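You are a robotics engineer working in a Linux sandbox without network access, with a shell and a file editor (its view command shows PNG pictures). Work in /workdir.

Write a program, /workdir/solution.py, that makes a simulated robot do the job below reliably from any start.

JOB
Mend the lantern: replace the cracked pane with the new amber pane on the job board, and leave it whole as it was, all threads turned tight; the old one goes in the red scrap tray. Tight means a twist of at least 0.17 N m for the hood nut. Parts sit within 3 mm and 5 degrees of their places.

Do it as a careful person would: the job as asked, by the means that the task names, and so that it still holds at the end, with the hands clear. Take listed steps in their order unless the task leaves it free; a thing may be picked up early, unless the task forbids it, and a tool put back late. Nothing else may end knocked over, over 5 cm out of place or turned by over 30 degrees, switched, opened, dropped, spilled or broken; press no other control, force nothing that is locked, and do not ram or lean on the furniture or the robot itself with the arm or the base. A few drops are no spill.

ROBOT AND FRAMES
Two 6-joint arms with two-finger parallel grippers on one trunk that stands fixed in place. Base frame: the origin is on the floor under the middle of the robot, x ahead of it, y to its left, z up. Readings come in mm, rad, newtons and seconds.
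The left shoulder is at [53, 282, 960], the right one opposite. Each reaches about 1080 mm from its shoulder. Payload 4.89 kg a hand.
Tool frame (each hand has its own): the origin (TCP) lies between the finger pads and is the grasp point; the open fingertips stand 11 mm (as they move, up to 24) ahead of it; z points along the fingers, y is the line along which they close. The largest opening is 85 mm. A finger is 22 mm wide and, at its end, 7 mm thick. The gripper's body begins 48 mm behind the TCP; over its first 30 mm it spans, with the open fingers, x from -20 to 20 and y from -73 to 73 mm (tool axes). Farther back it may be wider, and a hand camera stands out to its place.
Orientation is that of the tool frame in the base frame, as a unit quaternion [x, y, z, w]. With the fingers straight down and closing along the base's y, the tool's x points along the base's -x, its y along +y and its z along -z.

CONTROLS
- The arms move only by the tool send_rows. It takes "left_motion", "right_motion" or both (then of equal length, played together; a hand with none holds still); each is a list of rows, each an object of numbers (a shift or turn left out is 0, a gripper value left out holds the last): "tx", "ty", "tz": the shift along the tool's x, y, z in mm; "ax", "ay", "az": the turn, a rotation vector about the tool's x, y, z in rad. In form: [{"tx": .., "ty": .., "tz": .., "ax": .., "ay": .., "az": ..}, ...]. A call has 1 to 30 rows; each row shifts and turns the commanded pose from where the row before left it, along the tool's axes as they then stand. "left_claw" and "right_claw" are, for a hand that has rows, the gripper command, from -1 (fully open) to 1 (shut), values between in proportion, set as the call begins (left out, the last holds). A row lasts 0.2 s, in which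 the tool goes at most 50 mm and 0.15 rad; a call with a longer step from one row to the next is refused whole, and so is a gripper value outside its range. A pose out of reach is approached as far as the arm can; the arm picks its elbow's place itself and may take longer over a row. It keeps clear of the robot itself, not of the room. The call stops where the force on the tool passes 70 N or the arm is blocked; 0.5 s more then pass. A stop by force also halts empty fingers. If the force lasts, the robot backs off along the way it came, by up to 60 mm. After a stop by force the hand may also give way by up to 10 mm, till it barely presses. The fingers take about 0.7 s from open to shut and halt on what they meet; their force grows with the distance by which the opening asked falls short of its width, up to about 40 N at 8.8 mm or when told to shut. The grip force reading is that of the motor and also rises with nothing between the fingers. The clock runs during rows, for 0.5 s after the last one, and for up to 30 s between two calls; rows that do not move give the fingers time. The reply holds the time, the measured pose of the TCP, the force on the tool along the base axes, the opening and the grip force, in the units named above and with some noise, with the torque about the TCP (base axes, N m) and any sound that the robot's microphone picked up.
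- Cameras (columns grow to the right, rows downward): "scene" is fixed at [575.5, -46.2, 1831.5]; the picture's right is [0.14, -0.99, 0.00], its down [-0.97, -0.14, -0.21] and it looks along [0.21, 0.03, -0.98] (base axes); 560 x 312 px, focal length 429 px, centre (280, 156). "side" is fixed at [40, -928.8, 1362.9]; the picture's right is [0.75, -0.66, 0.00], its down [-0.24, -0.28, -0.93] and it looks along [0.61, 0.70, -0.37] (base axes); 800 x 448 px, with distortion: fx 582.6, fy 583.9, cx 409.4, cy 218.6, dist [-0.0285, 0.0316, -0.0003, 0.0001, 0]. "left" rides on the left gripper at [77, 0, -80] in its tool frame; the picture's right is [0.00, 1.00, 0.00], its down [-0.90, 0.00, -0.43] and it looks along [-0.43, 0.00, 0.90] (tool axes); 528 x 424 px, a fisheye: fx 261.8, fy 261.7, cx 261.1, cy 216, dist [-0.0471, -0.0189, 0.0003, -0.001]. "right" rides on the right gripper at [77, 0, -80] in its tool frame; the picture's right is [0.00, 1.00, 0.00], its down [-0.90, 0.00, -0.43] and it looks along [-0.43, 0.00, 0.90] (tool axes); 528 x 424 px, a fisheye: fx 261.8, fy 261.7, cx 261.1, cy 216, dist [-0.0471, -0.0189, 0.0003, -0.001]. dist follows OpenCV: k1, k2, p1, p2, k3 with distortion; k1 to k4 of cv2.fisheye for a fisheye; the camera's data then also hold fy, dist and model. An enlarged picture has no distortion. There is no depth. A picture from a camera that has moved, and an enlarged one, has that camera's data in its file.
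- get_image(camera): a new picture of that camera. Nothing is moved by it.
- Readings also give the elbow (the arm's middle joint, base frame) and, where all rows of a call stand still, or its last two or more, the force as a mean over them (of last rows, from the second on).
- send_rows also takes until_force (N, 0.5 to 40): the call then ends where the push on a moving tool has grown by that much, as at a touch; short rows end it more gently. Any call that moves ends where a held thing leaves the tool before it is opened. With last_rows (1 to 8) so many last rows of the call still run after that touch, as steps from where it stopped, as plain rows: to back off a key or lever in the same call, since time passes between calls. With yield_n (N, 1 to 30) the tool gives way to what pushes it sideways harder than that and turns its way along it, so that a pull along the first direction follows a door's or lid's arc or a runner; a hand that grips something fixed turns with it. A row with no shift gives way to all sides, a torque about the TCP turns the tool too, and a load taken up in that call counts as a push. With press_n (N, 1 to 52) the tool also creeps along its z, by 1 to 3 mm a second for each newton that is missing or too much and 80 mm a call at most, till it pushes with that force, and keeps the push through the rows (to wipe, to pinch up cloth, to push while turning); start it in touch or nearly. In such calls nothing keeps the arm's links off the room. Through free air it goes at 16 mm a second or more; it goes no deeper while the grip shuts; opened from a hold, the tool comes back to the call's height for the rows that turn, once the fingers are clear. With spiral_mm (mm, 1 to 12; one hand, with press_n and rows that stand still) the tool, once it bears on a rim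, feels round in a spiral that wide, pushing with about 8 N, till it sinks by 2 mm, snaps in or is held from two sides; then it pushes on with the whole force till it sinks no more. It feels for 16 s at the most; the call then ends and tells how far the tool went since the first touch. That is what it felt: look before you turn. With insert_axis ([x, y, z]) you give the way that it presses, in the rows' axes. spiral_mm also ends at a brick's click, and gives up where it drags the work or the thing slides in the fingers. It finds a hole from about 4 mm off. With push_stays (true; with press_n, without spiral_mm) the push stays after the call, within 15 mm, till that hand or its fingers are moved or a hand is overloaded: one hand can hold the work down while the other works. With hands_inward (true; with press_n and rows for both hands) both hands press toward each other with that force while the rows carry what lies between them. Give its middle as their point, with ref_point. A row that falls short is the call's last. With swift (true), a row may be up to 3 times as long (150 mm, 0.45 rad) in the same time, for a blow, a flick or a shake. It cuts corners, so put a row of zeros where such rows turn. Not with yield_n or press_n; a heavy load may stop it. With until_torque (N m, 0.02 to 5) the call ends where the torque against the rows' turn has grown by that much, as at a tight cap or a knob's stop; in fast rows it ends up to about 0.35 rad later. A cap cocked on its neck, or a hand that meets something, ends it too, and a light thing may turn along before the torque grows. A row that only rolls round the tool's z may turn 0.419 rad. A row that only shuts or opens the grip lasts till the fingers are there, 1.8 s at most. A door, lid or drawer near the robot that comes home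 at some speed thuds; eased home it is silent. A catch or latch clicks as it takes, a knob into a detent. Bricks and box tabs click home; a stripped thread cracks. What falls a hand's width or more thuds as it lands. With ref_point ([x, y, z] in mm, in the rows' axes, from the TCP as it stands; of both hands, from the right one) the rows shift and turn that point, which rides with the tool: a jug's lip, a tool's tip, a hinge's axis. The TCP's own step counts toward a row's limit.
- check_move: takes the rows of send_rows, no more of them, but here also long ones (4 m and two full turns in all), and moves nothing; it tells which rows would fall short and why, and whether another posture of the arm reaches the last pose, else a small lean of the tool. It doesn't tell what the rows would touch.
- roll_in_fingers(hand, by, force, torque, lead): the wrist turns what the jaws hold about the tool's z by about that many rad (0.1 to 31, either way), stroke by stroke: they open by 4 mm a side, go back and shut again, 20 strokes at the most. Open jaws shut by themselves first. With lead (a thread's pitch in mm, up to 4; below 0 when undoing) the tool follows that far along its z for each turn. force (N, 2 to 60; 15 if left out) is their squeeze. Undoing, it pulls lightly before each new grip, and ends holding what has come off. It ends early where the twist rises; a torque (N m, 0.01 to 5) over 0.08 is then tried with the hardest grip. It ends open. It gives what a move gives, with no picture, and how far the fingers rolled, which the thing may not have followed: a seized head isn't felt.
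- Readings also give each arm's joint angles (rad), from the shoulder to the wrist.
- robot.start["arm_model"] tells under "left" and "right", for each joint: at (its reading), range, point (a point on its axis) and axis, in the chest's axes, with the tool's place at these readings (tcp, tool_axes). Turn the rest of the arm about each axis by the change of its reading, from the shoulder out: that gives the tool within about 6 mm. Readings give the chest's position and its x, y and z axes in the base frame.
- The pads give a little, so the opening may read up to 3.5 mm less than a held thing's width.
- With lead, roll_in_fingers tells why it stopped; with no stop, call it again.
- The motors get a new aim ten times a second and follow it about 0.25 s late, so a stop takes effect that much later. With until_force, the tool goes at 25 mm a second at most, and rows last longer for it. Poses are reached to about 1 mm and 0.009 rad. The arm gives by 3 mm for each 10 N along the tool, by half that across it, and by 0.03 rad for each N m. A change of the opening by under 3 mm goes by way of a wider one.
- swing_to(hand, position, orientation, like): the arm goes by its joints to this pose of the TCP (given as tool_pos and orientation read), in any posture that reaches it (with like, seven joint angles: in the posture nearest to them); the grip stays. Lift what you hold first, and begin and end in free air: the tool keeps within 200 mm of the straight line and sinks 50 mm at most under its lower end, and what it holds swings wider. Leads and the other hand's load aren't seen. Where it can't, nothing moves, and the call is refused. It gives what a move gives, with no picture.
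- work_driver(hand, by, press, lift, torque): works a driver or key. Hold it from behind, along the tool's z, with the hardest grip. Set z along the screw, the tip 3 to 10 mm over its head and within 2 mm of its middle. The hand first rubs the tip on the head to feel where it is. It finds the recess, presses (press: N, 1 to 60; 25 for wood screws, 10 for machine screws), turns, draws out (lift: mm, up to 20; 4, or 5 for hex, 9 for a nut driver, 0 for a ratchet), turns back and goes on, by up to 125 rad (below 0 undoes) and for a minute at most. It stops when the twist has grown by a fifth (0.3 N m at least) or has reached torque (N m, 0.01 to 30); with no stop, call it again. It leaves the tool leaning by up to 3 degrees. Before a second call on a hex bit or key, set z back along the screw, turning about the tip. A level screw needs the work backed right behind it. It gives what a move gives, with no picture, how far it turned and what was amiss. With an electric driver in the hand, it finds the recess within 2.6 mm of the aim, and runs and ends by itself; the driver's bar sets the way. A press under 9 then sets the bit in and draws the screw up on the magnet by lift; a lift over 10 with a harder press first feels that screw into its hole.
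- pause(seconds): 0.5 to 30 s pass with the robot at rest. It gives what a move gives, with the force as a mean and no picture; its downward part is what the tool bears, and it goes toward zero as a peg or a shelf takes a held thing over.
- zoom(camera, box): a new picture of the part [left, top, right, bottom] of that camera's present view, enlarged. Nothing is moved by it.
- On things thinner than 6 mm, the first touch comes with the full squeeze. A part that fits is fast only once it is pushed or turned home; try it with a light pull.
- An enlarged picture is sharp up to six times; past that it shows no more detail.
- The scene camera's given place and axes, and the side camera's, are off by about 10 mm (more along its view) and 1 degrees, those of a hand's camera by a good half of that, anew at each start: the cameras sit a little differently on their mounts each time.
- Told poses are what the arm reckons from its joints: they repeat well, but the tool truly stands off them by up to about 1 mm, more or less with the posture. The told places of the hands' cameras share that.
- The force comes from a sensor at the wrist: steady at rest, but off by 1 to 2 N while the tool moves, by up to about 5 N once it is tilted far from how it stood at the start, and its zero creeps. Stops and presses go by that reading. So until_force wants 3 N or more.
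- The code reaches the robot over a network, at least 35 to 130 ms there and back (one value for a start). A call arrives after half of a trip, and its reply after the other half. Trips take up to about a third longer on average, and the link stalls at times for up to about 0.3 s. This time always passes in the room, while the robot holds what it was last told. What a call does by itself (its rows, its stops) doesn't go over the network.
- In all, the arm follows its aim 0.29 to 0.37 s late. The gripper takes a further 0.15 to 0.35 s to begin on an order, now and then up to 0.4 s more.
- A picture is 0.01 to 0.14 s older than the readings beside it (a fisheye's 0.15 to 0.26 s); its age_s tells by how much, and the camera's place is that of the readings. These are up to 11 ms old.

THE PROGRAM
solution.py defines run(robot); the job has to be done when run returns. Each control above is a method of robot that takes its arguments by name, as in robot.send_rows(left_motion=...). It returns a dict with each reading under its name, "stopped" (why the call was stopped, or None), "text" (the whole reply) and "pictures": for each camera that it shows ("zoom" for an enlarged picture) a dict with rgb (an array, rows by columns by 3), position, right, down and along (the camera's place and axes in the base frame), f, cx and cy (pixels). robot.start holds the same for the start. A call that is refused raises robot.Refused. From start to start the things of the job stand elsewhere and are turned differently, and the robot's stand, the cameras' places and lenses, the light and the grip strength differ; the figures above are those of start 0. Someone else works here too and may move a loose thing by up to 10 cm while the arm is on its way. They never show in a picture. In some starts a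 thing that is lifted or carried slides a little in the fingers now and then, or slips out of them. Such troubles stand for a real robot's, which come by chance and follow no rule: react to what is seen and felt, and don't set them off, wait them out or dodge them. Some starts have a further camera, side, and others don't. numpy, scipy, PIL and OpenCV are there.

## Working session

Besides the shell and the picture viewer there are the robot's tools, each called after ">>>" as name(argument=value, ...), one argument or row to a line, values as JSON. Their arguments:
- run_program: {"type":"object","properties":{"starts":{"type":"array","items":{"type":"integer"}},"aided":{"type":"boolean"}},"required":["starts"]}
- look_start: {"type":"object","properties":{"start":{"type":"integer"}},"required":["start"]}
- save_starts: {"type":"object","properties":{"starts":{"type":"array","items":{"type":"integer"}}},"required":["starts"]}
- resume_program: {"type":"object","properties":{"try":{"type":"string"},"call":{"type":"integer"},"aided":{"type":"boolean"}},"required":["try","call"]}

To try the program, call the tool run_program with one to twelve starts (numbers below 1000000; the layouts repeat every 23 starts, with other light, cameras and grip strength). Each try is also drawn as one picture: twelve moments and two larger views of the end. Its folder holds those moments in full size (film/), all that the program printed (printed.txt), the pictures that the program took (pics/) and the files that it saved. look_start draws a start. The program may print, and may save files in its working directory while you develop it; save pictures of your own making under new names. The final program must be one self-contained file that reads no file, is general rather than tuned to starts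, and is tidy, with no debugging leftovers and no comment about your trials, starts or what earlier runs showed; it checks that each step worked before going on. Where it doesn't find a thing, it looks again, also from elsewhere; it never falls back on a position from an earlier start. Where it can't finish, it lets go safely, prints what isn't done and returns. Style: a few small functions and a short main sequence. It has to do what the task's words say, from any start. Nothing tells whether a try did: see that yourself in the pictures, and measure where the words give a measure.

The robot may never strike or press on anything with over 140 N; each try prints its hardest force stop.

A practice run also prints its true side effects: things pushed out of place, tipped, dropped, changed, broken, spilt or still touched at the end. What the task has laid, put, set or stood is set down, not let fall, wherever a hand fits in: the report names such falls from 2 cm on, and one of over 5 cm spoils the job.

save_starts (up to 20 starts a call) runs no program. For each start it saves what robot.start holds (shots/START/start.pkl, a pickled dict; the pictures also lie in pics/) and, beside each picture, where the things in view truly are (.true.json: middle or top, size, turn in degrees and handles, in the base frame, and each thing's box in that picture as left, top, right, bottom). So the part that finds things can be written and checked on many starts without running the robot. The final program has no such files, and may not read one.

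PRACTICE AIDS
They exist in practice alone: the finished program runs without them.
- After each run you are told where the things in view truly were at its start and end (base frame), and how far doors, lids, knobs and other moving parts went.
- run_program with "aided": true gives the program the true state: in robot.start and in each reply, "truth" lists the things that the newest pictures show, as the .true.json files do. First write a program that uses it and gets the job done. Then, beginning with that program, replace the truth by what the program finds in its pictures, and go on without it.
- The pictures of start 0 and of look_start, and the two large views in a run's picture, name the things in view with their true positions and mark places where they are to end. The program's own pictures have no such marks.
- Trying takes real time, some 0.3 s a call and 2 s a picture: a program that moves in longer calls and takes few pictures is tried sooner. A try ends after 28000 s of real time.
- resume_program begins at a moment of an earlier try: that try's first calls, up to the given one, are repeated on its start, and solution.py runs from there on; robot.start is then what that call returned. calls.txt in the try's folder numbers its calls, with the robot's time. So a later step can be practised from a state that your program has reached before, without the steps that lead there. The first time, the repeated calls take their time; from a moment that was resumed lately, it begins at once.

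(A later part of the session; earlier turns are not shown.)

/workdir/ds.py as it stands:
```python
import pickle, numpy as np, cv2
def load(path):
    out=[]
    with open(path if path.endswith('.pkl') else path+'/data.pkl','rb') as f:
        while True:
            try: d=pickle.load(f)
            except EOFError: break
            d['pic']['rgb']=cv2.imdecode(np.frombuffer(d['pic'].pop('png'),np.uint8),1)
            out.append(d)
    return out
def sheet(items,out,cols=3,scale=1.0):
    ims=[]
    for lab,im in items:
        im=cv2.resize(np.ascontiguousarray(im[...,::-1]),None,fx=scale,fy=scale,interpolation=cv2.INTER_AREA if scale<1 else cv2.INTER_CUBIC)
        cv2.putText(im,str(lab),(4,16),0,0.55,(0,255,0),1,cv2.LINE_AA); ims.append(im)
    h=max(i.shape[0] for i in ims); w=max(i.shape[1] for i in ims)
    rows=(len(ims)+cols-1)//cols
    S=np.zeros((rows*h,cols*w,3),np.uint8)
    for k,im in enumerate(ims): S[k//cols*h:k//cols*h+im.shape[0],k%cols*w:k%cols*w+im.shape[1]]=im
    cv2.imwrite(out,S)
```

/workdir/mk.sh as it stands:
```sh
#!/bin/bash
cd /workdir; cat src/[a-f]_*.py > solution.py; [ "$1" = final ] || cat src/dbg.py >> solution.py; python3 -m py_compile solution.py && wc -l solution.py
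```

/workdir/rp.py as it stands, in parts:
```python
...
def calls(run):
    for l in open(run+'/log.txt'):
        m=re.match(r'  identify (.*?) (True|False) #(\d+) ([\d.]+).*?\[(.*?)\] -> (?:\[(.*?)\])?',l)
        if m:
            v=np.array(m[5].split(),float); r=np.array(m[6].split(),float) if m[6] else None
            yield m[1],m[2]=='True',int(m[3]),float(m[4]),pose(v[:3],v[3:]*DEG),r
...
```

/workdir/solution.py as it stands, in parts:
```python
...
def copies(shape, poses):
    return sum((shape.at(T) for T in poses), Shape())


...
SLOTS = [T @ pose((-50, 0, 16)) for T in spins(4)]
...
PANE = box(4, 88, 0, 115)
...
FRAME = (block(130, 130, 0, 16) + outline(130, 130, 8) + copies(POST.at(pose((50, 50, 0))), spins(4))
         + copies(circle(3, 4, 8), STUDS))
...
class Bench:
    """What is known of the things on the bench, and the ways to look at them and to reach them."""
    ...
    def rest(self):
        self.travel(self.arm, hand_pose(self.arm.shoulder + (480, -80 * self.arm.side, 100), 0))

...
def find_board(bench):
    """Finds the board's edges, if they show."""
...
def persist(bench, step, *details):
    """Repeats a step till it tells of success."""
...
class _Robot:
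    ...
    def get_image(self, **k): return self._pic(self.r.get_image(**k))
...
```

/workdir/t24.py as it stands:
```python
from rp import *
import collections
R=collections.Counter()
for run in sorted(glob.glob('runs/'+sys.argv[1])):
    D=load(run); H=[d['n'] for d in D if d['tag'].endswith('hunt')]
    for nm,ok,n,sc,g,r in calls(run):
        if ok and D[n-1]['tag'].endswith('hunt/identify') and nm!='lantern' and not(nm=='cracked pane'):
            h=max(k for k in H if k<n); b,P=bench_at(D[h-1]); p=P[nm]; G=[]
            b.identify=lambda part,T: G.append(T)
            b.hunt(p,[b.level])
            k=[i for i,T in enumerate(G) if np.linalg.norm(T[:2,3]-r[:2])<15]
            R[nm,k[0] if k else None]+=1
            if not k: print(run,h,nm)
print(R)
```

View /workdir/v/a.png

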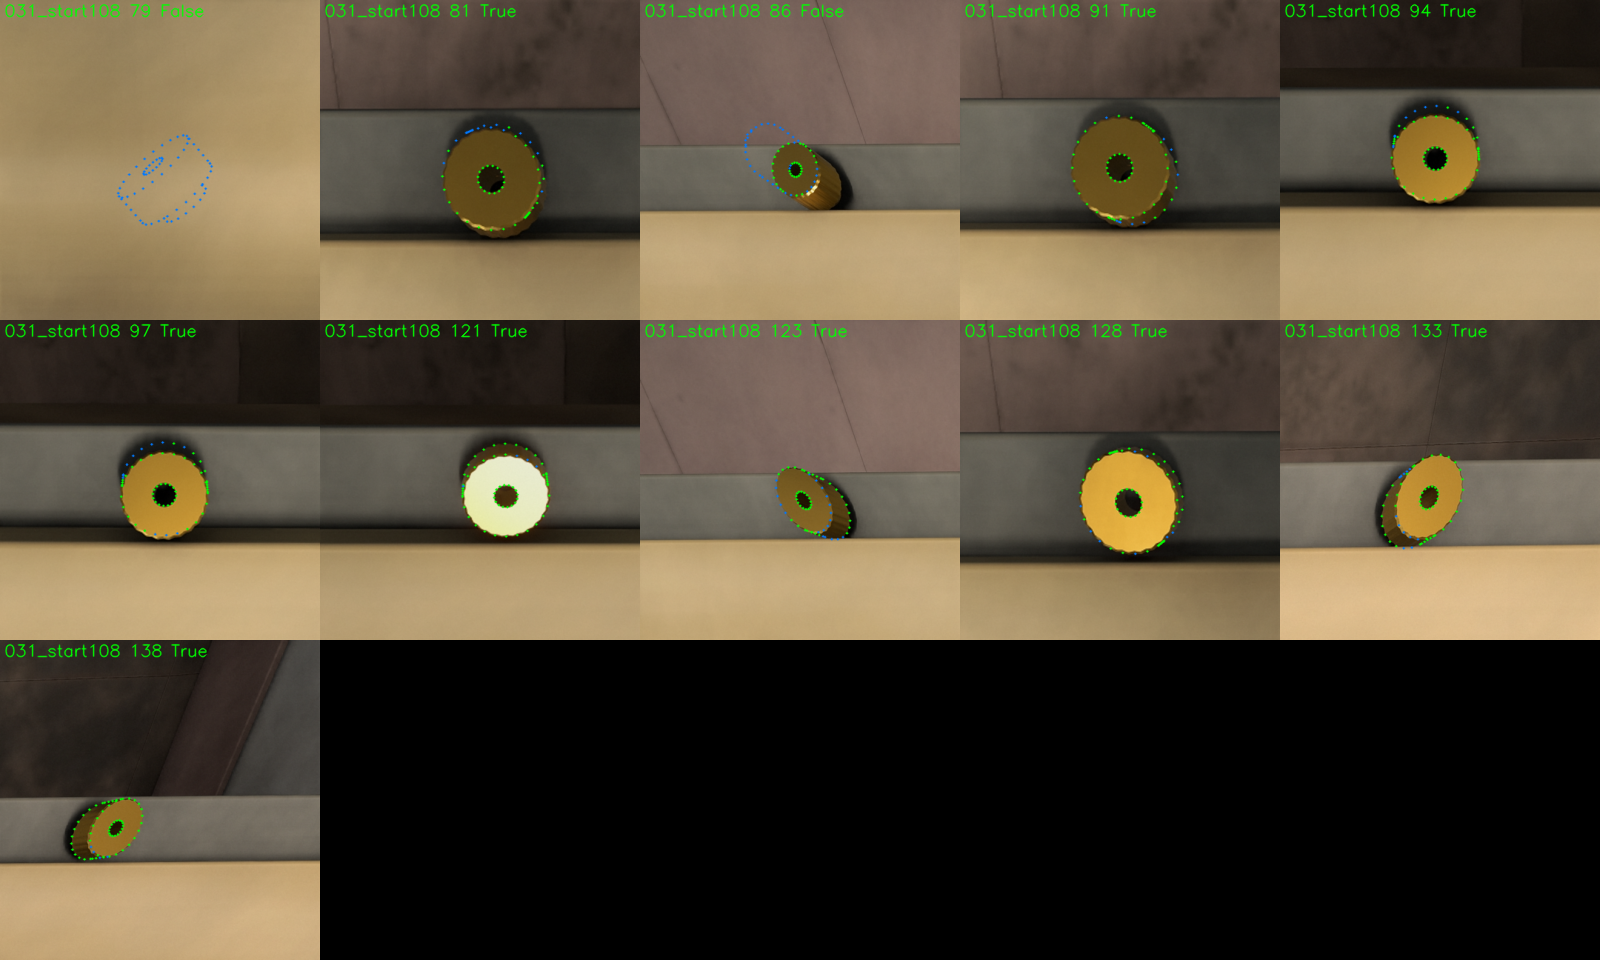

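```bash
cd /workdir && (for n in '' ; do python3 rp.py '025_*' '' > /tmp/rp25.txt 2>&1 & python3 rp.py '031_start1[01][0-47-9]' '' > /tmp/rp31.txt 2>&1 & done) ; cat > res.py <<'E'
"""builds a solution.py that goes on from just before a picture of a logged run; prints the call to resume at"""
import sys,os
from ds import *
run,n,step=sys.argv[1],int(sys.argv[2]),int(sys.argv[3]); last=int(sys.argv[4]) if len(sys.argv)>4 else 10
D=load('runs/'+run); d=D[n-1]
cams={x['arm']:x['camera'].tolist() for x in D[:n]}
k=0
for l in open(f'runs/{run}/calls.txt'):
    w=l.split()
    if w[-1] in ('zoom','get_image'):
        k+=1
        if k==n: print('call',int(w[0])-1); break
os.system('./mk.sh')
open('solution.py','a').write(f'''

def _run(robot):
    robot.start = dict(robot.start, pictures={{n: robot.r.get_image(camera=n)['pictures'][n] for n in ('left', 'right')}})
    bench = Bench(robot); near, far = bench.nuts; P = {{p.name: p for p in bench.things}}
    for a in bench.arms:
        a.camera = np.array({cams}[a.name])
        if a.name == {d['arm']!r}: bench.arm = a
    for k, T in { {k:(v.tolist() if v is not None else None) for k,v in d['poses'].items()} }.items(): P[k].pose = T and np.array(T)
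    bench.mounted = [P[k] for k in {d['mounted']}]; bench.level = {float(d['board'])}
    bench.old.seat = bench.new.seat = min(SLOTS, key=lambda slot: (bench.lantern.pose @ slot)[0, 3])
    bench.lantern.shape = FRAME + copies(PANE, [slot for slot in SLOTS if slot is not bench.old.seat])
    find_board(bench)
    steps = ([(part, park, is_off) for part in (far, near, bench.hood, bench.keeper)] + [(bench.old, scrap, is_scrapped)]
             + [(part, fit_in, is_on) for part in (bench.new, bench.keeper, bench.hood)] + [(nut, screw_on, is_on) for nut in (near, far)])
    try:
        for s in steps[{step}:{last}]: persist(bench, work_on, *s)
    except Trouble as t: print(t)
    bench.rest()
''')
E
python3 res.py 031_start108 79 8
```

```text
1225 solution.py
call 327
```

>>> resume_program(
  try="031_start108",
  call=327,
)

```text
start 108: the program ran to its end; ended at 1035 s after 124 calls; force stops 0; side effects: none; picture: runs/032_start108/film.png
truly, at the start (base frame, mm): amber pane middle [865.0, 250.0, 812.0], turned -90.0 degrees; amber pane middle [825.0, 0.0, 828.0], turned 0.0 degrees; amber pane middle [825.0, 100.0, 828.0], turned 0.0 degrees; brass keeper middle [825.0, 50.0, 892.0], turned -90.0 degrees; lantern hood middle [825.0, 50.0, 923.0], turned -90.0 degrees; hood nut middle [775.0, 100.0, 908.0], turned -90.0 degrees; hood nut middle [875.0, 0.0, 908.0], turned -90.0 degrees; cracked pane middle [775.0, 50.0, 828.0], turned -90.0 degrees; red scrap tray top [845.0, -240.0, 759.0], turned -90.0 degrees; scrap tray middle [845.0, -240.0, 770.0], turned -90.0 degrees
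truly, at the end (base frame, mm): amber pane middle [775.0, 46.0, 828.0], turned -90.0 degrees; amber pane middle [825.0, -4.0, 828.0], turned 0.0 degrees; brass keeper middle [825.0, 46.0, 892.0], turned -90.0 degrees; lantern hood middle [826.0, 46.0, 923.0], turned -90.0 degrees; hood nut middle [775.0, 96.0, 908.0], turned -88.0 degrees; hood nut middle [875.0, -4.0, 908.0], turned -103.0 degrees; cracked pane middle [847.0, -264.0, 761.0], turned -180.0 degrees; red scrap tray top [845.0, -240.0, 759.0], turned -90.0 degrees; scrap tray middle [845.0, -240.0, 770.0], turned -90.0 degrees
twist 0.25
The near nut is tight at 0.25 N m.
twist 0.27
The far nut is tight at 0.27 N m.
t 1035.3 pics 22 cpu 31
```

```bash
cd /workdir && sed -n '1,/== screw_on far nut/p' runs/032_start108/log.txt | grep -v "^  (" | cut -c1-170 | head -80; python3 res.py 031_start115 31 2 4
```

```text
    l t=756.0 n=5 [666.9, 48.6, 1003.1] F [-0.7, -0.2, 0.2] Tz 0.0 op 85.3 {'t_claw': -1.0} 
  plank #1 0.89 0.69 0.69 0.62 [795.5  51.3 755.6  -0.1  -0.1   0.5]
== screw_on near nut
    l t=758.2 n=5 [667.5, 34.1, 1003.1] F [-0.7, 0.4, 0.3] Tz -0.03 op 85.3 {'t_claw': -1.0} 
  identify near nut False #2 0.02 0.02 0.02 0.02 [ 697.    34.5  755.5   -0.     0.  -176.9] -> [ 697.    34.5  755.5   -0.     0.  -176.9] 
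    l t=764.8 n=10 [796.9, 268.8, 1002.0] F [-0.5, -0.1, 0.6] Tz 0.0 op 85.3 {'t_claw': -1.0} 
  identify near nut False #4 0.00 0.00 0.00 0.00 [776.6 -16.2 899.7  -0.1  -0.2   0.2] -> [ 697.    34.5  755.5   -0.     0.  -176.9] 
  identify near nut False #5 0.60 0.59 0.41 0.39 [622.8  -0.8 755.5   0.    0.    0. ] -> [ 697.    34.5  755.5   -0.     0.  -176.9] 
  identify near nut False #6 0.39 0.37 0.37 0.35 [877.8 224.2 755.5   0.    0.    0. ] -> [ 697.    34.5  755.5   -0.     0.  -176.9] 
  identify near nut False #7 0.33 0.33 0.33 0.32 [857.8 224.2 755.5   0.    0.    0. ] -> [ 697.    34.5  755.5   -0.     0.  -176.9] 
  hunt near nut False #7 0.33 0.33 0.33 0.32
    l t=779.5 n=10 [667.0, 48.5, 1002.9] F [-0.4, 0.0, 0.4] Tz -0.01 op 85.3 {'t_claw': -1.0} 
  identify near nut True #9 0.76 0.72 0.63 0.61 [617.7 -11.1 755.5   0.    0.    0. ] -> [619.4 -10.9 742.4   4.7 -14.3   0.8] 
  hunt near nut True #9 0.76 0.72 0.63 0.61
    l t=786.1 n=7 [796.5, 48.8, 1002.1] F [-0.5, -0.5, 0.6] Tz 0.0 op 85.3 {'t_claw': -1.0} 
  identify lantern True #10 0.70 0.70 0.70 0.70 [826.6  48.8 755.7  -0.1  -0.2   0.2] -> [826.4  48.6 755.7  -0.2  -0.3   0.3] 
  stroke left -14 150
    l t=790.7 n=9 [612.9, -13.6, 992.1] F [-1.2, -0.8, 0.9] Tz -0.01 op 41.1 {'t_claw': 0.05} 
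    l t=798.4 n=16 [612.8, -13.6, 826.1] F [-1.7, -1.0, 1.2] Tz 0.01 op 41.1 {'_force': 8.0} 
  sight near nut True #11 0.83 [619.2  -9.9 742.4   4.6 -14.3   0.4] 
    l t=801.0 n=3 [612.6, -13.0, 793.5] F [-1.2, -1.2, 1.3] Tz 0.02 op 41.1 {'_force': 8.0} 
    l t=802.3 n=3 [612.8, -12.2, 794.6] F [-1.6, -1.4, 1.1] Tz 0.01 op 41.1  
    l t=804.1 n=5 [613.0, -12.4, 769.5] F [-1.8, -0.9, 1.4] Tz -0.02 op 41.1 {'_force': 4.0} 
    l t=805.7 n=1 [613.0, -12.4, 769.4] F [-1.6, -1.1, 1.3] Tz -0.01 op 24.4 {'t_claw': 1.0} 
    l t=807.6 n=6 [612.6, -12.0, 794.6] F [-1.3, -1.2, 0.4] Tz 0.01 op 24.4 {'_force': 8.0} 
    l t=812.2 n=19 [775.7, 100.2, 992.0] F [-0.4, -0.2, 0.3] Tz -0.02 op 24.4  
    l t=814.1 n=4 [775.7, 100.2, 974.3] F [-0.4, 0.2, 0.4] Tz 0.02 op 24.4 {'_force': 8.0} 
    l t=816.8 n=10 [774.5, 100.7, 959.2] F [-0.6, -0.3, 0.3] Tz -0.02 op 24.4 {'swift': 1.0} 
  held near nut #12 0.75 0.74 0.33 [ 0.1 -0.  -0.7  0.1 -0.2 -0. ] 
  stud #13 0.81 0.81 0.20 [775.32  99.09 901.3 ] [-0.2  0.4  0. ]
    l t=818.5 n=3 [774.3, 100.8, 938.2] F [-0.3, 0.2, 0.4] Tz 0.0 op 24.4  
    l t=819.8 n=3 [774.9, 100.1, 938.7] F [-0.6, -0.2, 0.2] Tz -0.01 op 24.4  
    l t=821.6 n=9 [774.7, 99.8, 933.8] F [-0.4, -0.4, 1.1] Tz -0.01 op 23.9 {'_force': 3.0} ['stopped in row 6 (left hand): the force on the tool changed by as much as wa
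    l t=822.7 n=2 [774.7, 99.8, 933.8] F [-0.4, -0.3, 3.4] Tz -0.01 op 23.9  
    l t=826.7 n=16 [774.2, 98.9, 933.0] F [-0.6, -0.3, 3.4] Tz -0.01 op 23.9 {'swift': 1.0} 
    l t=828.0 n=3 [774.2, 98.9, 933.0] F [-0.5, -0.2, -4.6] Tz -0.04 op 23.9  
    l t=829.0 n=1 [774.2, 98.9, 933.0] F [-1.2, 0.3, 2.3] Tz -0.04 op 23.9  
  pull False
    l t=832.9 n=14 [775.5, 100.0, 931.6] F [-0.4, -0.3, 0.7] Tz 0.01 op 34.3 {'swift': 1.0, 't_claw': 0.2} 
    l t=838.3 n=20 [775.2, 99.1, 930.8] F [-1.0, 0.5, 0.7] Tz 0.01 op 23.9 {'swift': 1.0, 'torque': 0.12, 't_claw': 1.0} 
    l t=842.4 n=14 [775.2, 99.4, 931.0] F [-0.6, -0.1, 0.4] Tz -0.01 op 34.3 {'swift': 1.0, 't_claw': 0.2} 
    l t=847.6 n=20 [775.0, 99.2, 930.3] F [-1.2, 0.2, 0.3] Tz 0.02 op 23.9 {'swift': 1.0, 'torque': 0.12, 't_claw': 1.0} 
    l t=851.7 n=14 [774.5, 99.8, 930.3] F [-0.2, -0.2, 0.7] Tz 0.0 op 34.3 {'swift': 1.0, 't_claw': 0.2} 
    l t=857.1 n=20 [774.8, 99.2, 929.5] F [-1.4, 0.4, 0.6] Tz 0.0 op 23.9 {'swift': 1.0, 'torque': 0.12, 't_claw': 1.0} 
    l t=861.3 n=14 [774.7, 99.6, 929.3] F [-0.6, -0.2, 0.6] Tz -0.02 op 34.3 {'swift': 1.0, 't_claw': 0.2} 
    l t=866.2 n=20 [775.0, 98.8, 928.9] F [-0.6, 0.1, 0.4] Tz -0.2 op 23.9 {'swift': 1.0, 'torque': 0.12, 't_claw': 1.0} ['stopped in row 19 (left hand): the torque grew 
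    l t=867.9 n=2 [775.0, 98.7, 928.9] F [-0.4, -0.2, 0.6] Tz -0.01 op 34.3 {'t_claw': 0.2} 
    l t=870.1 n=7 [776.3, 99.4, 928.7] F [-0.3, 0.4, 0.8] Tz -0.01 op 34.3 {'swift': 1.0} 
    l t=871.4 n=3 [775.3, 98.8, 926.9] F [-0.6, -0.1, 0.7] Tz -0.02 op 34.3  
    l t=872.8 n=1 [775.3, 99.2, 927.1] F [-0.7, 0.4, 1.9] Tz -0.05 op 24.7 {'t_claw': 1.0} 
    l t=873.7 n=1 [775.3, 99.3, 927.1] F [-0.7, 0.4, 1.2] Tz 0.1 op 24.7  
    l t=874.7 n=1 [775.3, 99.3, 927.0] F [-0.7, 0.0, 0.8] Tz 0.01 op 24.4  
    l t=875.6 n=1 [775.3, 99.3, 927.0] F [-1.0, 0.0, 0.6] Tz 0.12 op 24.4  
    l t=876.6 n=1 [775.3, 99.3, 927.0] F [-0.4, 0.2, 0.6] Tz 0.19 op 23.9  
    l t=877.5 n=1 [775.3, 99.3, 927.0] F [-0.5, 0.0, 0.8] Tz 0.23 op 23.9  
    l t=878.5 n=1 [775.2, 99.3, 927.0] F [-0.6, 0.1, 1.3] Tz 0.23 op 23.9  
    l t=879.4 n=1 [775.2, 99.3, 927.0] F [-0.6, -0.1, 0.7] Tz 0.23 op 23.9  
    l t=881.0 n=2 [775.2, 99.3, 927.0] F [-0.4, -0.2, 0.5] Tz -0.01 op 34.3 {'t_claw': 0.2} 
  twist 0.2502909026495726
    l t=883.1 n=7 [795.9, 48.7, 1004.2] F [-0.5, 0.1, 0.8] Tz -0.02 op 85.3 {'t_claw': -1.0} 
  identify lantern True #14 0.74 0.74 0.74 0.74 [826.4  48.6 755.7  -0.2  -0.3   0.3] -> [826.4  49.1 755.8  -0.2  -0.3   0.2] 
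  sight near nut True #15 0.82 [775.2  99.2 901.3  -0.2  -0.3   0.2] 
== screw_on far nut
1225 solution.py
call 160
```

>>> resume_program(
  try="031_start115",
  call=160,
)

```text
start 115: the program ran to its end; ended at 453 s after 43 calls; force stops 0; side effects: none; picture: runs/033_start115/film.png
truly, at the start (base frame, mm): amber pane middle [865.0, 250.0, 812.0], turned -90.0 degrees; amber pane middle [825.0, 0.0, 828.0], turned 0.0 degrees; amber pane middle [825.0, 100.0, 828.0], turned 0.0 degrees; brass keeper middle [825.0, 50.0, 892.0], turned -90.0 degrees; lantern hood middle [825.0, 50.0, 923.0], turned -90.0 degrees; hood nut middle [775.0, 100.0, 908.0], turned -90.0 degrees; hood nut middle [875.0, 0.0, 908.0], turned -90.0 degrees; cracked pane middle [775.0, 50.0, 828.0], turned -90.0 degrees; red scrap tray top [845.0, -240.0, 759.0], turned -90.0 degrees
truly, at the end (base frame, mm): amber pane middle [865.0, 250.0, 812.0], turned -90.0 degrees; amber pane middle [825.0, 0.0, 828.0], turned 0.0 degrees; amber pane middle [874.0, 50.0, 828.0], turned -90.0 degrees; amber pane middle [824.0, 100.0, 828.0], turned 0.0 degrees; brass keeper middle [707.0, 199.0, 760.0], turned -90.0 degrees; lantern hood middle [706.0, 364.0, 781.0], turned -90.0 degrees; hood nut middle [695.0, 81.0, 762.0], turned 177.0 degrees; hood nut middle [710.0, -80.0, 762.0], turned -154.0 degrees; cracked pane middle [774.0, 49.0, 828.0], turned -90.0 degrees; red scrap tray top [845.0, -240.0, 759.0], turned -90.0 degrees; scrap tray middle [845.0, -240.0, 770.0], turned -90.0 degrees
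t 453.0 pics 12 cpu 12
```

```bash
cd /workdir && grep -v "^  (\|^    [lr] t" runs/033_start115/log.txt | cut -c1-190 | head -30; ./mk.sh; sleep 420; cat /tmp/rp25.txt /tmp/rp31.txt | cut -c1-170; pgrep -f rp.py
```

```text
  plank #1 0.90 0.74 0.70 0.61 [793.7  47.7 755.6  -0.    0.   -0.2]
== park hood
  identify hood False #2 0.37 0.37 0.34 0.34 [823.7  48.6 897.6  -0.1  -0.1   0. ] -> [823.7  48.6 897.6  -0.1  -0.1   0. ] 
  identify hood True #4 0.69 0.62 0.56 0.49 [808.9  78.4 899.5  -0.1  -0.1   5.9] -> [809.2  83.2 903.4  -0.7   5.4   0.4] 
  hunt hood True #4 0.69 0.62 0.56 0.49
  spot hood 5 [-118.  315.    0.]
  plan hood ('left', (0, 5), (0, 10), array([705.9, 363.4, 755.5,   0. ,   0. ,   0. ]))
  sight hood True #6 0.55 [809.9  85.4 903.5  -0.7   5.4   0.3] 
  identify hood True #7 0.85 0.85 0.84 0.84 [705.9 363.4 755.5   0.    0.    0. ] -> [705.3 362.9 755.6  -0.    0.1   0.1] 
== park keeper
  identify lantern True #8 0.73 0.73 0.73 0.73 [823.9  48.4 755.5  -0.1  -0.1  -0.1] -> [823.9  48.8 755.6  -0.    0.    0.2] 
  sight keeper True #9 0.80 [823.8  48.1 887.7  -0.    0.    0.1] 
  spot keeper 10 [-118.  150.    0.]
  plan keeper ('left', (0, 0), (0, 0), array([705.9, 198.8, 755.6,   0. ,   0. , 180. ]))
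  sight keeper True #11 0.78 [ 823.7   48.5  887.8   -0.    -0.  -179.8] 
  identify keeper True #12 0.70 0.70 0.70 0.70 [705.9 198.8 755.6   0.    0.  180. ] -> [ 706.3  197.7  755.5    0.1   -0.  -179.9] 
1225 solution.py
025_start83 2 lantern True 0.7 -> True 0.59 [829.3  -3.6 749.7  -0.3   0.2   0.1] diff 2.4 tint [] 0.5s
025_start90 39 scrap tray True 0.66 -> True 0.66 [ 845.9 -289.1  755.5    0.     0.1    0.2] diff 2.2 tint [1.] 0.3s
025_start91 57 keeper False 0.56 -> True 0.80 [811.2  -7.7 896.6   0.7 -15.9 174.6] diff 0 tint [0.7] 0.8s
031_start108 81 near nut False 0.75 -> True 0.79 [615.9 -11.7 740.5  -0.    0.   11.6] diff 0 tint [0.9] 3.8s
031_start108 91 near nut True 0.74 -> True 0.77 [619.  -10.2 742.4   6.1 -14.1  -0.2] diff 13.7 tint [0.9] 3.9s
031_start108 94 near nut True 0.81 -> True 0.81 [616.  -10.8 740.5   0.   -0.  -31. ] diff 15.8 tint [0.8] 3.8s
031_start108 97 near nut True 0.75 -> True 0.73 [615.8 -10.9 740.5  -0.   -0.  -26.8] diff 15.9 tint [0.8] 3.7s
031_start108 100 near nut True 0.78 -> True 0.78 [615.3 -10.9 740.5   0.    0.    0.2] diff 15.8 tint [0.8] 3.6s
031_start108 103 near nut True 0.76 -> True 0.75 [615.9 -10.9 740.5  -0.   -0.  -56.7] diff 15.9 tint [0.8] 3.6s
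031_start108 106 near nut True 0.75 -> True 0.78 [616.4 -11.1 740.5   0.    0.    0.3] diff 15.9 tint [0.8] 3.6s
031_start108 109 near nut True 0.75 -> True 0.76 [615.8 -10.9 740.5  -0.    0.   16.4] diff 16.0 tint [0.8] 3.6s
031_start108 112 near nut True 0.75 -> True 0.75 [615.6 -10.9 740.5  -0.   -0.  -88. ] diff 15.9 tint [0.8] 3.6s
031_start108 115 near nut True 0.76 -> True 0.77 [615.9 -11.1 740.5   0.    0.    0.2] diff 16.0 tint [0.8] 3.5s
031_start108 118 near nut True 0.76 -> True 0.77 [616.  -11.4 740.6  -0.1  -0.  -24.8] diff 16.0 tint [0.8] 3.6s
031_start108 121 near nut False 0.92 -> True 0.93 [615.5  -8.1 740.6  -0.1   0.   31.2] diff 0 tint [0.9] 3.7s
031_start108 123 near nut False 0.55 -> True 0.67 [616.2 -11.1 740.5   0.   -0.   -7.7] diff 0 tint [0.9] 3.4s
031_start108 128 near nut False 0.86 -> True 0.87 [615.8  -8.4 740.5   0.   -0.    3.6] diff 0 tint [0.9] 3.6s
031_start108 133 near nut False 0.79 -> True 0.76 [613.6  -9.2 740.5  -0.   -0.   -4.1] diff 0 tint [1.] 3.4s
031_start108 138 near nut False 0.78 -> True 0.80 [612.6  -8.2 740.9  -2.7  -0.2  -4.5] diff 0 tint [0.9] 3.4s
031_start109 2 lantern True 0.75 -> False 0.40 [823.8  88.2 757.3   0.    0.2   0.1] diff 0 tint [] 1.1s
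031_start112 39 scrap tray True 0.8 -> True 0.77 [ 844.7 -189.2  754.7    0.1    0.1   -0.4] diff 2.4 tint [1.] 0.4s
```

```bash
cd /workdir && (python3 rp.py '031_start115' '' > /tmp/rp115.txt 2>&1; python3 t24.py '02[2345]_*' > /tmp/t24.txt 2>&1 ) & cd /workdir; (python3 rp.py '02[234]_*' '' > /tmp/rp22.txt 2>&1 &) ; sleep 2; tail -3 solution.py | cut -c1-100; wc -l solution.py
```

```text
    try: _run(_Robot(robot))
    except Exception: log(_tb.format_exc()); raise
    finally: print('t', _S['bench'].arm.reply['t'], 'pics', _S['n'], 'cpu', round(_time.process_time
1225 solution.py
```

>>> run_program(
  starts=[116,117,118,119,120,121,122,123,124,125,126,127],
)

```text
start 116: the program ran to its end; ended at 922 s after 399 calls; force stops 0; side effects: none; picture: runs/034_start116/film.png
truly, at the start (base frame, mm): amber pane middle [865.0, 200.0, 812.0], turned -90.0 degrees; amber pane middle [825.0, -50.0, 828.0], turned 0.0 degrees; amber pane middle [825.0, 50.0, 828.0], turned 0.0 degrees; brass keeper middle [825.0, 0.0, 892.0], turned -90.0 degrees; lantern hood middle [825.0, 0.0, 923.0], turned -90.0 degrees; hood nut middle [775.0, 50.0, 908.0], turned -90.0 degrees; hood nut middle [875.0, -50.0, 908.0], turned -90.0 degrees; cracked pane middle [775.0, 0.0, 828.0], turned -90.0 degrees; red scrap tray top [845.0, -290.0, 759.0], turned -90.0 degrees; scrap tray middle [845.0, -290.0, 770.0], turned -90.0 degrees; lantern frame middle [824.0, 0.0, 830.0], turned -90.0 degrees; job board middle [795.0, 0.0, 755.0], turned -90.0 degrees
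truly, at the end (base frame, mm): amber pane middle [775.0, -1.0, 828.0], turned -90.0 degrees; amber pane middle [825.0, -51.0, 828.0], turned -1.0 degrees; amber pane middle [875.0, -2.0, 828.0], turned -90.0 degrees; amber pane middle [825.0, 49.0, 828.0], turned 0.0 degrees; brass keeper middle [825.0, -1.0, 892.0], turned -91.0 degrees; lantern hood middle [826.0, -2.0, 923.0], turned -91.0 degrees; hood nut middle [776.0, 49.0, 908.0], turned -65.0 degrees; hood nut middle [875.0, -52.0, 908.0], turned 32.0 degrees; cracked pane middle [845.0, -315.0, 761.0], turned -180.0 degrees; red scrap tray top [845.0, -290.0, 759.0], turned -90.0 degrees; scrap tray middle [845.0, -290.0, 770.0], turned -90.0 degrees
twist 0.25
The near nut is tight at 0.25 N m.
the far nut is no longer where it was
twist 0.26
The far nut is tight at 0.26 N m.
The lantern is mended.
t 922.2 pics 84 cpu 85

start 117: the program ran to its end; ended at 882 s after 404 calls; force stops 0; side effects: none; picture: runs/034_start117/film.png
truly, at the start (base frame, mm): amber pane middle [865.0, 200.0, 812.0], turned -90.0 degrees; amber pane middle [825.0, -50.0, 828.0], turned 0.0 degrees; amber pane middle [825.0, 50.0, 828.0], turned 0.0 degrees; brass keeper middle [825.0, 0.0, 892.0], turned -90.0 degrees; lantern hood middle [825.0, 0.0, 923.0], turned -90.0 degrees; hood nut middle [775.0, 50.0, 908.0], turned -90.0 degrees; hood nut middle [875.0, -50.0, 908.0], turned -90.0 degrees; cracked pane middle [775.0, 0.0, 828.0], turned -90.0 degrees; red scrap tray top [845.0, -290.0, 759.0], turned -90.0 degrees; scrap tray middle [845.0, -290.0, 770.0], turned -90.0 degrees
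truly, at the end (base frame, mm): amber pane middle [775.0, -2.0, 828.0], turned -90.0 degrees; amber pane middle [825.0, -52.0, 828.0], turned 0.0 degrees; amber pane middle [875.0, -1.0, 828.0], turned -90.0 degrees; amber pane middle [825.0, 49.0, 828.0], turned 0.0 degrees; brass keeper middle [826.0, -2.0, 892.0], turned -90.0 degrees; lantern hood middle [825.0, -1.0, 923.0], turned -90.0 degrees; hood nut middle [775.0, 48.0, 908.0], turned -64.0 degrees; hood nut middle [875.0, -51.0, 908.0], turned 6.0 degrees; cracked pane middle [846.0, -315.0, 761.0], turned -180.0 degrees; red scrap tray top [845.0, -290.0, 759.0], turned -90.0 degrees; scrap tray middle [845.0, -290.0, 770.0], turned -90.0 degrees
twist 0.27
The near nut is tight at 0.27 N m.
twist 0.26
The far nut is tight at 0.26 N m.
The lantern is mended.
t 881.8 pics 83 cpu 78

start 118: the program ran to its end; ended at 888 s after 411 calls; force stops 0; side effects: none; picture: runs/034_start118/film.png
truly, at the start (base frame, mm): amber pane middle [865.0, 250.0, 812.0], turned -90.0 degrees; amber pane middle [825.0, 0.0, 828.0], turned 0.0 degrees; amber pane middle [875.0, 50.0, 828.0], turned -90.0 degrees; amber pane middle [825.0, 100.0, 828.0], turned 0.0 degrees; brass keeper middle [825.0, 50.0, 892.0], turned -90.0 degrees; lantern hood middle [825.0, 50.0, 923.0], turned -90.0 degrees; hood nut middle [775.0, 100.0, 908.0], turned -90.0 degrees; hood nut middle [875.0, 0.0, 908.0], turned -90.0 degrees; cracked pane middle [775.0, 50.0, 828.0], turned -90.0 degrees; red scrap tray top [845.0, -240.0, 759.0], turned -90.0 degrees; scrap tray middle [845.0, -240.0, 770.0], turned -90.0 degrees
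truly, at the end (base frame, mm): amber pane middle [775.0, 47.0, 828.0], turned -90.0 degrees; amber pane middle [825.0, -3.0, 828.0], turned 0.0 degrees; amber pane middle [875.0, 47.0, 828.0], turned -90.0 degrees; amber pane middle [825.0, 97.0, 828.0], turned 0.0 degrees; brass keeper middle [825.0, 47.0, 892.0], turned -90.0 degrees; lantern hood middle [825.0, 46.0, 923.0], turned -90.0 degrees; hood nut middle [775.0, 97.0, 908.0], turned -59.0 degrees; hood nut middle [875.0, -3.0, 908.0], turned -117.0 degrees; cracked pane middle [847.0, -265.0, 761.0], turned 180.0 degrees; red scrap tray top [845.0, -240.0, 759.0], turned -90.0 degrees
the fingers bumped into something at the keeper
twist 0.26
The near nut is tight at 0.26 N m.
twist 0.26
The far nut is tight at 0.26 N m.
The lantern is mended.
t 888.4 pics 87 cpu 85

start 119: the program ran to its end; ended at 850 s after 387 calls; force stops 0; side effects: none; picture: runs/034_start119/film.png
truly, at the start (base frame, mm): amber pane middle [865.0, 200.0, 812.0], turned -90.0 degrees; amber pane middle [825.0, -50.0, 828.0], turned 0.0 degrees; amber pane middle [825.0, 50.0, 828.0], turned 0.0 degrees; brass keeper middle [825.0, 0.0, 892.0], turned -90.0 degrees; lantern hood middle [825.0, 0.0, 923.0], turned -90.0 degrees; hood nut middle [775.0, 50.0, 908.0], turned -90.0 degrees; hood nut middle [875.0, -50.0, 908.0], turned -90.0 degrees; cracked pane middle [775.0, 0.0, 828.0], turned -90.0 degrees; red scrap tray top [845.0, -290.0, 759.0], turned -90.0 degrees
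truly, at the end (base frame, mm): amber pane middle [775.0, -1.0, 828.0], turned -91.0 degrees; amber pane middle [825.0, -51.0, 828.0], turned 0.0 degrees; amber pane middle [875.0, -1.0, 828.0], turned -90.0 degrees; amber pane middle [825.0, 49.0, 828.0], turned 0.0 degrees; brass keeper middle [825.0, -1.0, 892.0], turned -91.0 degrees; lantern hood middle [826.0, -2.0, 923.0], turned -90.0 degrees; hood nut middle [775.0, 49.0, 908.0], turned -67.0 degrees; hood nut middle [875.0, -52.0, 908.0], turned -13.0 degrees; cracked pane middle [844.0, -315.0, 761.0], turned 180.0 degrees; red scrap tray top [845.0, -291.0, 759.0], turned -90.0 degrees; scrap tray middle [845.0, -291.0, 770.0], turned -90.0 degrees
twist 0.26
The near nut is tight at 0.26 N m.
twist 0.25
The far nut is tight at 0.25 N m.
The lantern is mended.
t 850.5 pics 80 cpu 76

start 120: the program ran to its end; ended at 875 s after 390 calls; force stops 0; side effects: none; picture: runs/034_start120/film.png
truly, at the start (base frame, mm): amber pane middle [865.0, 200.0, 812.0], turned -90.0 degrees; amber pane middle [825.0, -50.0, 828.0], turned 0.0 degrees; amber pane middle [825.0, 50.0, 828.0], turned 0.0 degrees; brass keeper middle [825.0, 0.0, 892.0], turned -90.0 degrees; lantern hood middle [825.0, 0.0, 923.0], turned -90.0 degrees; hood nut middle [775.0, 50.0, 908.0], turned -90.0 degrees; hood nut middle [875.0, -50.0, 908.0], turned -90.0 degrees; cracked pane middle [775.0, 0.0, 828.0], turned -90.0 degrees; red scrap tray top [845.0, -290.0, 759.0], turned -90.0 degrees
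truly, at the end (base frame, mm): amber pane middle [776.0, -2.0, 828.0], turned -90.0 degrees; amber pane middle [825.0, -52.0, 828.0], turned 0.0 degrees; amber pane middle [875.0, -2.0, 828.0], turned -90.0 degrees; amber pane middle [826.0, 48.0, 828.0], turned 0.0 degrees; brass keeper middle [826.0, -2.0, 892.0], turned -90.0 degrees; lantern hood middle [826.0, -2.0, 923.0], turned -90.0 degrees; hood nut middle [776.0, 48.0, 908.0], turned -63.0 degrees; hood nut middle [875.0, -52.0, 908.0], turned 5.0 degrees; cracked pane middle [847.0, -315.0, 761.0], turned 180.0 degrees; red scrap tray top [845.0, -291.0, 759.0], turned -90.0 degrees; scrap tray middle [845.0, -291.0, 770.0], turned -90.0 degrees
twist 0.26
The near nut is tight at 0.26 N m.
twist 0.26
The far nut is tight at 0.26 N m.
The lantern is mended.
t 875.0 pics 80 cpu 79

start 121: the program ran to its end; ended at 906 s after 404 calls; force stops 0; side effects: none; picture: runs/034_start121/film.png
truly, at the start (base frame, mm): amber pane middle [865.0, 200.0, 812.0], turned -90.0 degrees; amber pane middle [825.0, -50.0, 828.0], turned 0.0 degrees; amber pane middle [825.0, 50.0, 828.0], turned 0.0 degrees; brass keeper middle [825.0, 0.0, 892.0], turned -90.0 degrees; lantern hood middle [825.0, 0.0, 923.0], turned -90.0 degrees; hood nut middle [775.0, 50.0, 908.0], turned -90.0 degrees; hood nut middle [875.0, -50.0, 908.0], turned -90.0 degrees; cracked pane middle [775.0, 0.0, 828.0], turned -90.0 degrees; red scrap tray top [845.0, -290.0, 759.0], turned -90.0 degrees
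truly, at the end (base frame, mm): amber pane middle [774.0, -2.0, 828.0], turned -90.0 degrees; amber pane middle [824.0, -51.0, 828.0], turned 0.0 degrees; amber pane middle [874.0, -1.0, 828.0], turned -90.0 degrees; amber pane middle [824.0, 49.0, 828.0], turned 0.0 degrees; brass keeper middle [824.0, -1.0, 892.0], turned -90.0 degrees; lantern hood middle [825.0, -2.0, 923.0], turned -90.0 degrees; hood nut middle [774.0, 49.0, 908.0], turned -59.0 degrees; hood nut middle [874.0, -51.0, 908.0], turned 4.0 degrees; cracked pane middle [846.0, -314.0, 761.0], turned 180.0 degrees; red scrap tray top [845.0, -290.0, 759.0], turned -90.0 degrees; scrap tray middle [845.0, -290.0, 770.0], turned -90.0 degrees
the near nut slipped out of the fingers
the hood slipped out of the fingers
twist 0.27
The near nut is tight at 0.27 N m.
twist 0.28
The far nut is tight at 0.28 N m.
The lantern is mended.
t 906.4 pics 86 cpu 82

start 122: the program ran to its end; ended at 879 s after 387 calls; force stops 0; side effects: none; picture: runs/034_start122/film.png
truly, at the start (base frame, mm): amber pane middle [865.0, 150.0, 812.0], turned -90.0 degrees; amber pane middle [825.0, -100.0, 828.0], turned 0.0 degrees; amber pane middle [825.0, 0.0, 828.0], turned 0.0 degrees; brass keeper middle [825.0, -50.0, 892.0], turned -90.0 degrees; lantern hood middle [825.0, -50.0, 923.0], turned -90.0 degrees; hood nut middle [775.0, 0.0, 908.0], turned -90.0 degrees; hood nut middle [875.0, -100.0, 908.0], turned -90.0 degrees; cracked pane middle [775.0, -50.0, 828.0], turned -90.0 degrees; red scrap tray top [845.0, -340.0, 759.0], turned -90.0 degrees; scrap tray middle [845.0, -340.0, 770.0], turned -90.0 degrees
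truly, at the end (base frame, mm): amber pane middle [776.0, -50.0, 828.0], turned -91.0 degrees; amber pane middle [825.0, -101.0, 828.0], turned -1.0 degrees; amber pane middle [875.0, -52.0, 828.0], turned -90.0 degrees; amber pane middle [826.0, -1.0, 828.0], turned 0.0 degrees; brass keeper middle [826.0, -51.0, 892.0], turned -91.0 degrees; lantern hood middle [826.0, -52.0, 923.0], turned -91.0 degrees; hood nut middle [776.0, -1.0, 908.0], turned -65.0 degrees; hood nut middle [875.0, -102.0, 908.0], turned -1.0 degrees; cracked pane middle [846.0, -364.0, 761.0], turned -180.0 degrees; red scrap tray top [845.0, -340.0, 759.0], turned -90.0 degrees; scrap tray middle [845.0, -340.0, 770.0], turned -90.0 degrees
twist 0.27
The near nut is tight at 0.27 N m.
twist 0.25
The far nut is tight at 0.25 N m.
The lantern is mended.
t 879.4 pics 79 cpu 77

start 123: the program ran to its end; ended at 875 s after 403 calls; force stops 0; side effects: none; picture: runs/034_start123/film.png
truly, at the start (base frame, mm): amber pane middle [865.0, 200.0, 812.0], turned -90.0 degrees; amber pane middle [825.0, -50.0, 828.0], turned 0.0 degrees; amber pane middle [825.0, 50.0, 828.0], turned 0.0 degrees; brass keeper middle [825.0, 0.0, 892.0], turned -90.0 degrees; lantern hood middle [825.0, 0.0, 923.0], turned -90.0 degrees; hood nut middle [775.0, 50.0, 908.0], turned -90.0 degrees; hood nut middle [875.0, -50.0, 908.0], turned -90.0 degrees; cracked pane middle [775.0, 0.0, 828.0], turned -90.0 degrees; red scrap tray top [845.0, -290.0, 759.0], turned -90.0 degrees
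truly, at the end (base frame, mm): amber pane middle [775.0, -2.0, 828.0], turned -90.0 degrees; amber pane middle [826.0, -52.0, 828.0], turned 0.0 degrees; amber pane middle [875.0, -1.0, 828.0], turned -90.0 degrees; amber pane middle [825.0, 48.0, 828.0], turned 0.0 degrees; brass keeper middle [826.0, -2.0, 892.0], turned -90.0 degrees; lantern hood middle [826.0, -1.0, 923.0], turned -90.0 degrees; hood nut middle [775.0, 48.0, 908.0], turned -64.0 degrees; hood nut middle [876.0, -51.0, 908.0], turned 4.0 degrees; cracked pane middle [847.0, -315.0, 761.0], turned 180.0 degrees; red scrap tray top [845.0, -291.0, 759.0], turned -90.0 degrees; scrap tray middle [845.0, -291.0, 770.0], turned -90.0 degrees
twist 0.27
The near nut is tight at 0.27 N m.
twist 0.26
The far nut is tight at 0.26 N m.
The lantern is mended.
t 874.6 pics 83 cpu 82

start 124: the program ran to its end; ended at 873 s after 396 calls; force stops 0; side effects: none; picture: runs/034_start124/film.png
truly, at the start (base frame, mm): amber pane middle [865.0, 150.0, 812.0], turned -90.0 degrees; amber pane middle [825.0, -100.0, 828.0], turned 0.0 degrees; amber pane middle [825.0, 0.0, 828.0], turned 0.0 degrees; brass keeper middle [825.0, -50.0, 892.0], turned -90.0 degrees; lantern hood middle [825.0, -50.0, 923.0], turned -90.0 degrees; hood nut middle [775.0, 0.0, 908.0], turned -90.0 degrees; hood nut middle [875.0, -100.0, 908.0], turned -90.0 degrees; cracked pane middle [775.0, -50.0, 828.0], turned -90.0 degrees; red scrap tray top [845.0, -340.0, 759.0], turned -90.0 degrees
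truly, at the end (base frame, mm): amber pane middle [776.0, -51.0, 828.0], turned -91.0 degrees; amber pane middle [826.0, -101.0, 828.0], turned 0.0 degrees; amber pane middle [876.0, -51.0, 828.0], turned -90.0 degrees; amber pane middle [826.0, -1.0, 828.0], turned 0.0 degrees; brass keeper middle [826.0, -51.0, 892.0], turned -90.0 degrees; lantern hood middle [826.0, -51.0, 923.0], turned -90.0 degrees; hood nut middle [776.0, -1.0, 908.0], turned -71.0 degrees; hood nut middle [876.0, -101.0, 908.0], turned -1.0 degrees; cracked pane middle [845.0, -365.0, 761.0], turned 180.0 degrees; red scrap tray top [845.0, -340.0, 759.0], turned -90.0 degrees; scrap tray middle [845.0, -340.0, 770.0], turned -90.0 degrees
twist 0.29
The near nut is tight at 0.29 N m.
twist 0.26
The far nut is tight at 0.26 N m.
The lantern is mended.
t 873.1 pics 79 cpu 78

start 125: the program ran to its end; ended at 951 s after 438 calls; force stops 0; side effects: none; picture: runs/034_start125/film.png
truly, at the start (base frame, mm): amber pane middle [865.0, 200.0, 812.0], turned -90.0 degrees; amber pane middle [825.0, -50.0, 828.0], turned 0.0 degrees; amber pane middle [825.0, 50.0, 828.0], turned 0.0 degrees; brass keeper middle [825.0, 0.0, 892.0], turned -90.0 degrees; lantern hood middle [825.0, 0.0, 923.0], turned -90.0 degrees; hood nut middle [775.0, 50.0, 908.0], turned -90.0 degrees; hood nut middle [875.0, -50.0, 908.0], turned -90.0 degrees; cracked pane middle [775.0, 0.0, 828.0], turned -90.0 degrees; red scrap tray top [845.0, -290.0, 759.0], turned -90.0 degrees
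truly, at the end (base frame, mm): amber pane middle [776.0, -1.0, 828.0], turned -90.0 degrees; amber pane middle [825.0, -51.0, 828.0], turned 0.0 degrees; amber pane middle [876.0, 0.0, 828.0], turned -90.0 degrees; amber pane middle [825.0, 49.0, 828.0], turned 0.0 degrees; brass keeper middle [825.0, -1.0, 892.0], turned -90.0 degrees; lantern hood middle [826.0, -1.0, 923.0], turned -90.0 degrees; hood nut middle [776.0, 50.0, 908.0], turned -69.0 degrees; hood nut middle [875.0, -51.0, 908.0], turned 3.0 degrees; cracked pane middle [845.0, -314.0, 761.0], turned 179.0 degrees; red scrap tray top [845.0, -290.0, 759.0], turned -90.0 degrees; scrap tray middle [845.0, -290.0, 770.0], turned -90.0 degrees
the keeper is no longer where it was
the hood slipped out of the fingers
the near nut slipped out of the fingers
twist 0.28
The near nut is tight at 0.28 N m.
twist 0.25
The far nut is tight at 0.25 N m.
The lantern is mended.
t 950.6 pics 95 cpu 93

start 126: the program ran to its end; ended at 868 s after 386 calls; force stops 0; side effects: none; picture: runs/034_start126/film.png
truly, at the start (base frame, mm): amber pane middle [865.0, 200.0, 812.0], turned -90.0 degrees; amber pane middle [825.0, -50.0, 828.0], turned 0.0 degrees; amber pane middle [825.0, 50.0, 828.0], turned 0.0 degrees; brass keeper middle [825.0, 0.0, 892.0], turned -90.0 degrees; lantern hood middle [825.0, 0.0, 923.0], turned -90.0 degrees; hood nut middle [775.0, 50.0, 908.0], turned -90.0 degrees; hood nut middle [875.0, -50.0, 908.0], turned -90.0 degrees; cracked pane middle [775.0, 0.0, 828.0], turned -90.0 degrees; red scrap tray top [845.0, -290.0, 759.0], turned -90.0 degrees
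truly, at the end (base frame, mm): amber pane middle [777.0, -2.0, 828.0], turned -90.0 degrees; amber pane middle [827.0, -52.0, 828.0], turned 0.0 degrees; amber pane middle [876.0, -2.0, 828.0], turned -90.0 degrees; amber pane middle [826.0, 48.0, 828.0], turned 0.0 degrees; brass keeper middle [826.0, -2.0, 892.0], turned -90.0 degrees; lantern hood middle [827.0, -3.0, 923.0], turned -90.0 degrees; hood nut middle [776.0, 48.0, 908.0], turned -66.0 degrees; hood nut middle [876.0, -52.0, 908.0], turned -25.0 degrees; cracked pane middle [846.0, -314.0, 761.0], turned 180.0 degrees; red scrap tray top [845.0, -290.0, 759.0], turned -90.0 degrees; scrap tray middle [845.0, -290.0, 770.0], turned -90.0 degrees
twist 0.27
The near nut is tight at 0.27 N m.
twist 0.28
The far nut is tight at 0.28 N m.
The lantern is mended.
t 868.1 pics 80 cpu 79

start 127: the program ran to its end; ended at 865 s after 394 calls; force stops 0; side effects: none; picture: runs/034_start127/film.png
truly, at the start (base frame, mm): amber pane middle [865.0, 200.0, 812.0], turned -90.0 degrees; amber pane middle [825.0, -50.0, 828.0], turned 0.0 degrees; amber pane middle [825.0, 50.0, 828.0], turned 0.0 degrees; brass keeper middle [825.0, 0.0, 892.0], turned -90.0 degrees; lantern hood middle [825.0, 0.0, 923.0], turned -90.0 degrees; hood nut middle [775.0, 50.0, 908.0], turned -90.0 degrees; hood nut middle [875.0, -50.0, 908.0], turned -90.0 degrees; cracked pane middle [775.0, 0.0, 828.0], turned -90.0 degrees; red scrap tray top [845.0, -290.0, 759.0], turned -90.0 degrees
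truly, at the end (base frame, mm): amber pane middle [775.0, 0.0, 828.0], turned -90.0 degrees; amber pane middle [825.0, -51.0, 828.0], turned 0.0 degrees; amber pane middle [875.0, 0.0, 828.0], turned -90.0 degrees; amber pane middle [825.0, 50.0, 828.0], turned 0.0 degrees; brass keeper middle [825.0, -1.0, 892.0], turned -91.0 degrees; lantern hood middle [825.0, 0.0, 923.0], turned -90.0 degrees; hood nut middle [775.0, 50.0, 908.0], turned -64.0 degrees; hood nut middle [875.0, -51.0, 908.0], turned 2.0 degrees; cracked pane middle [845.0, -315.0, 761.0], turned 180.0 degrees; red scrap tray top [845.0, -290.0, 759.0], turned -90.0 degrees; scrap tray middle [845.0, -290.0, 770.0], turned -90.0 degrees
twist 0.26
The near nut is tight at 0.26 N m.
twist 0.26
The far nut is tight at 0.26 N m.
The lantern is mended.
t 864.7 pics 80 cpu 79
```

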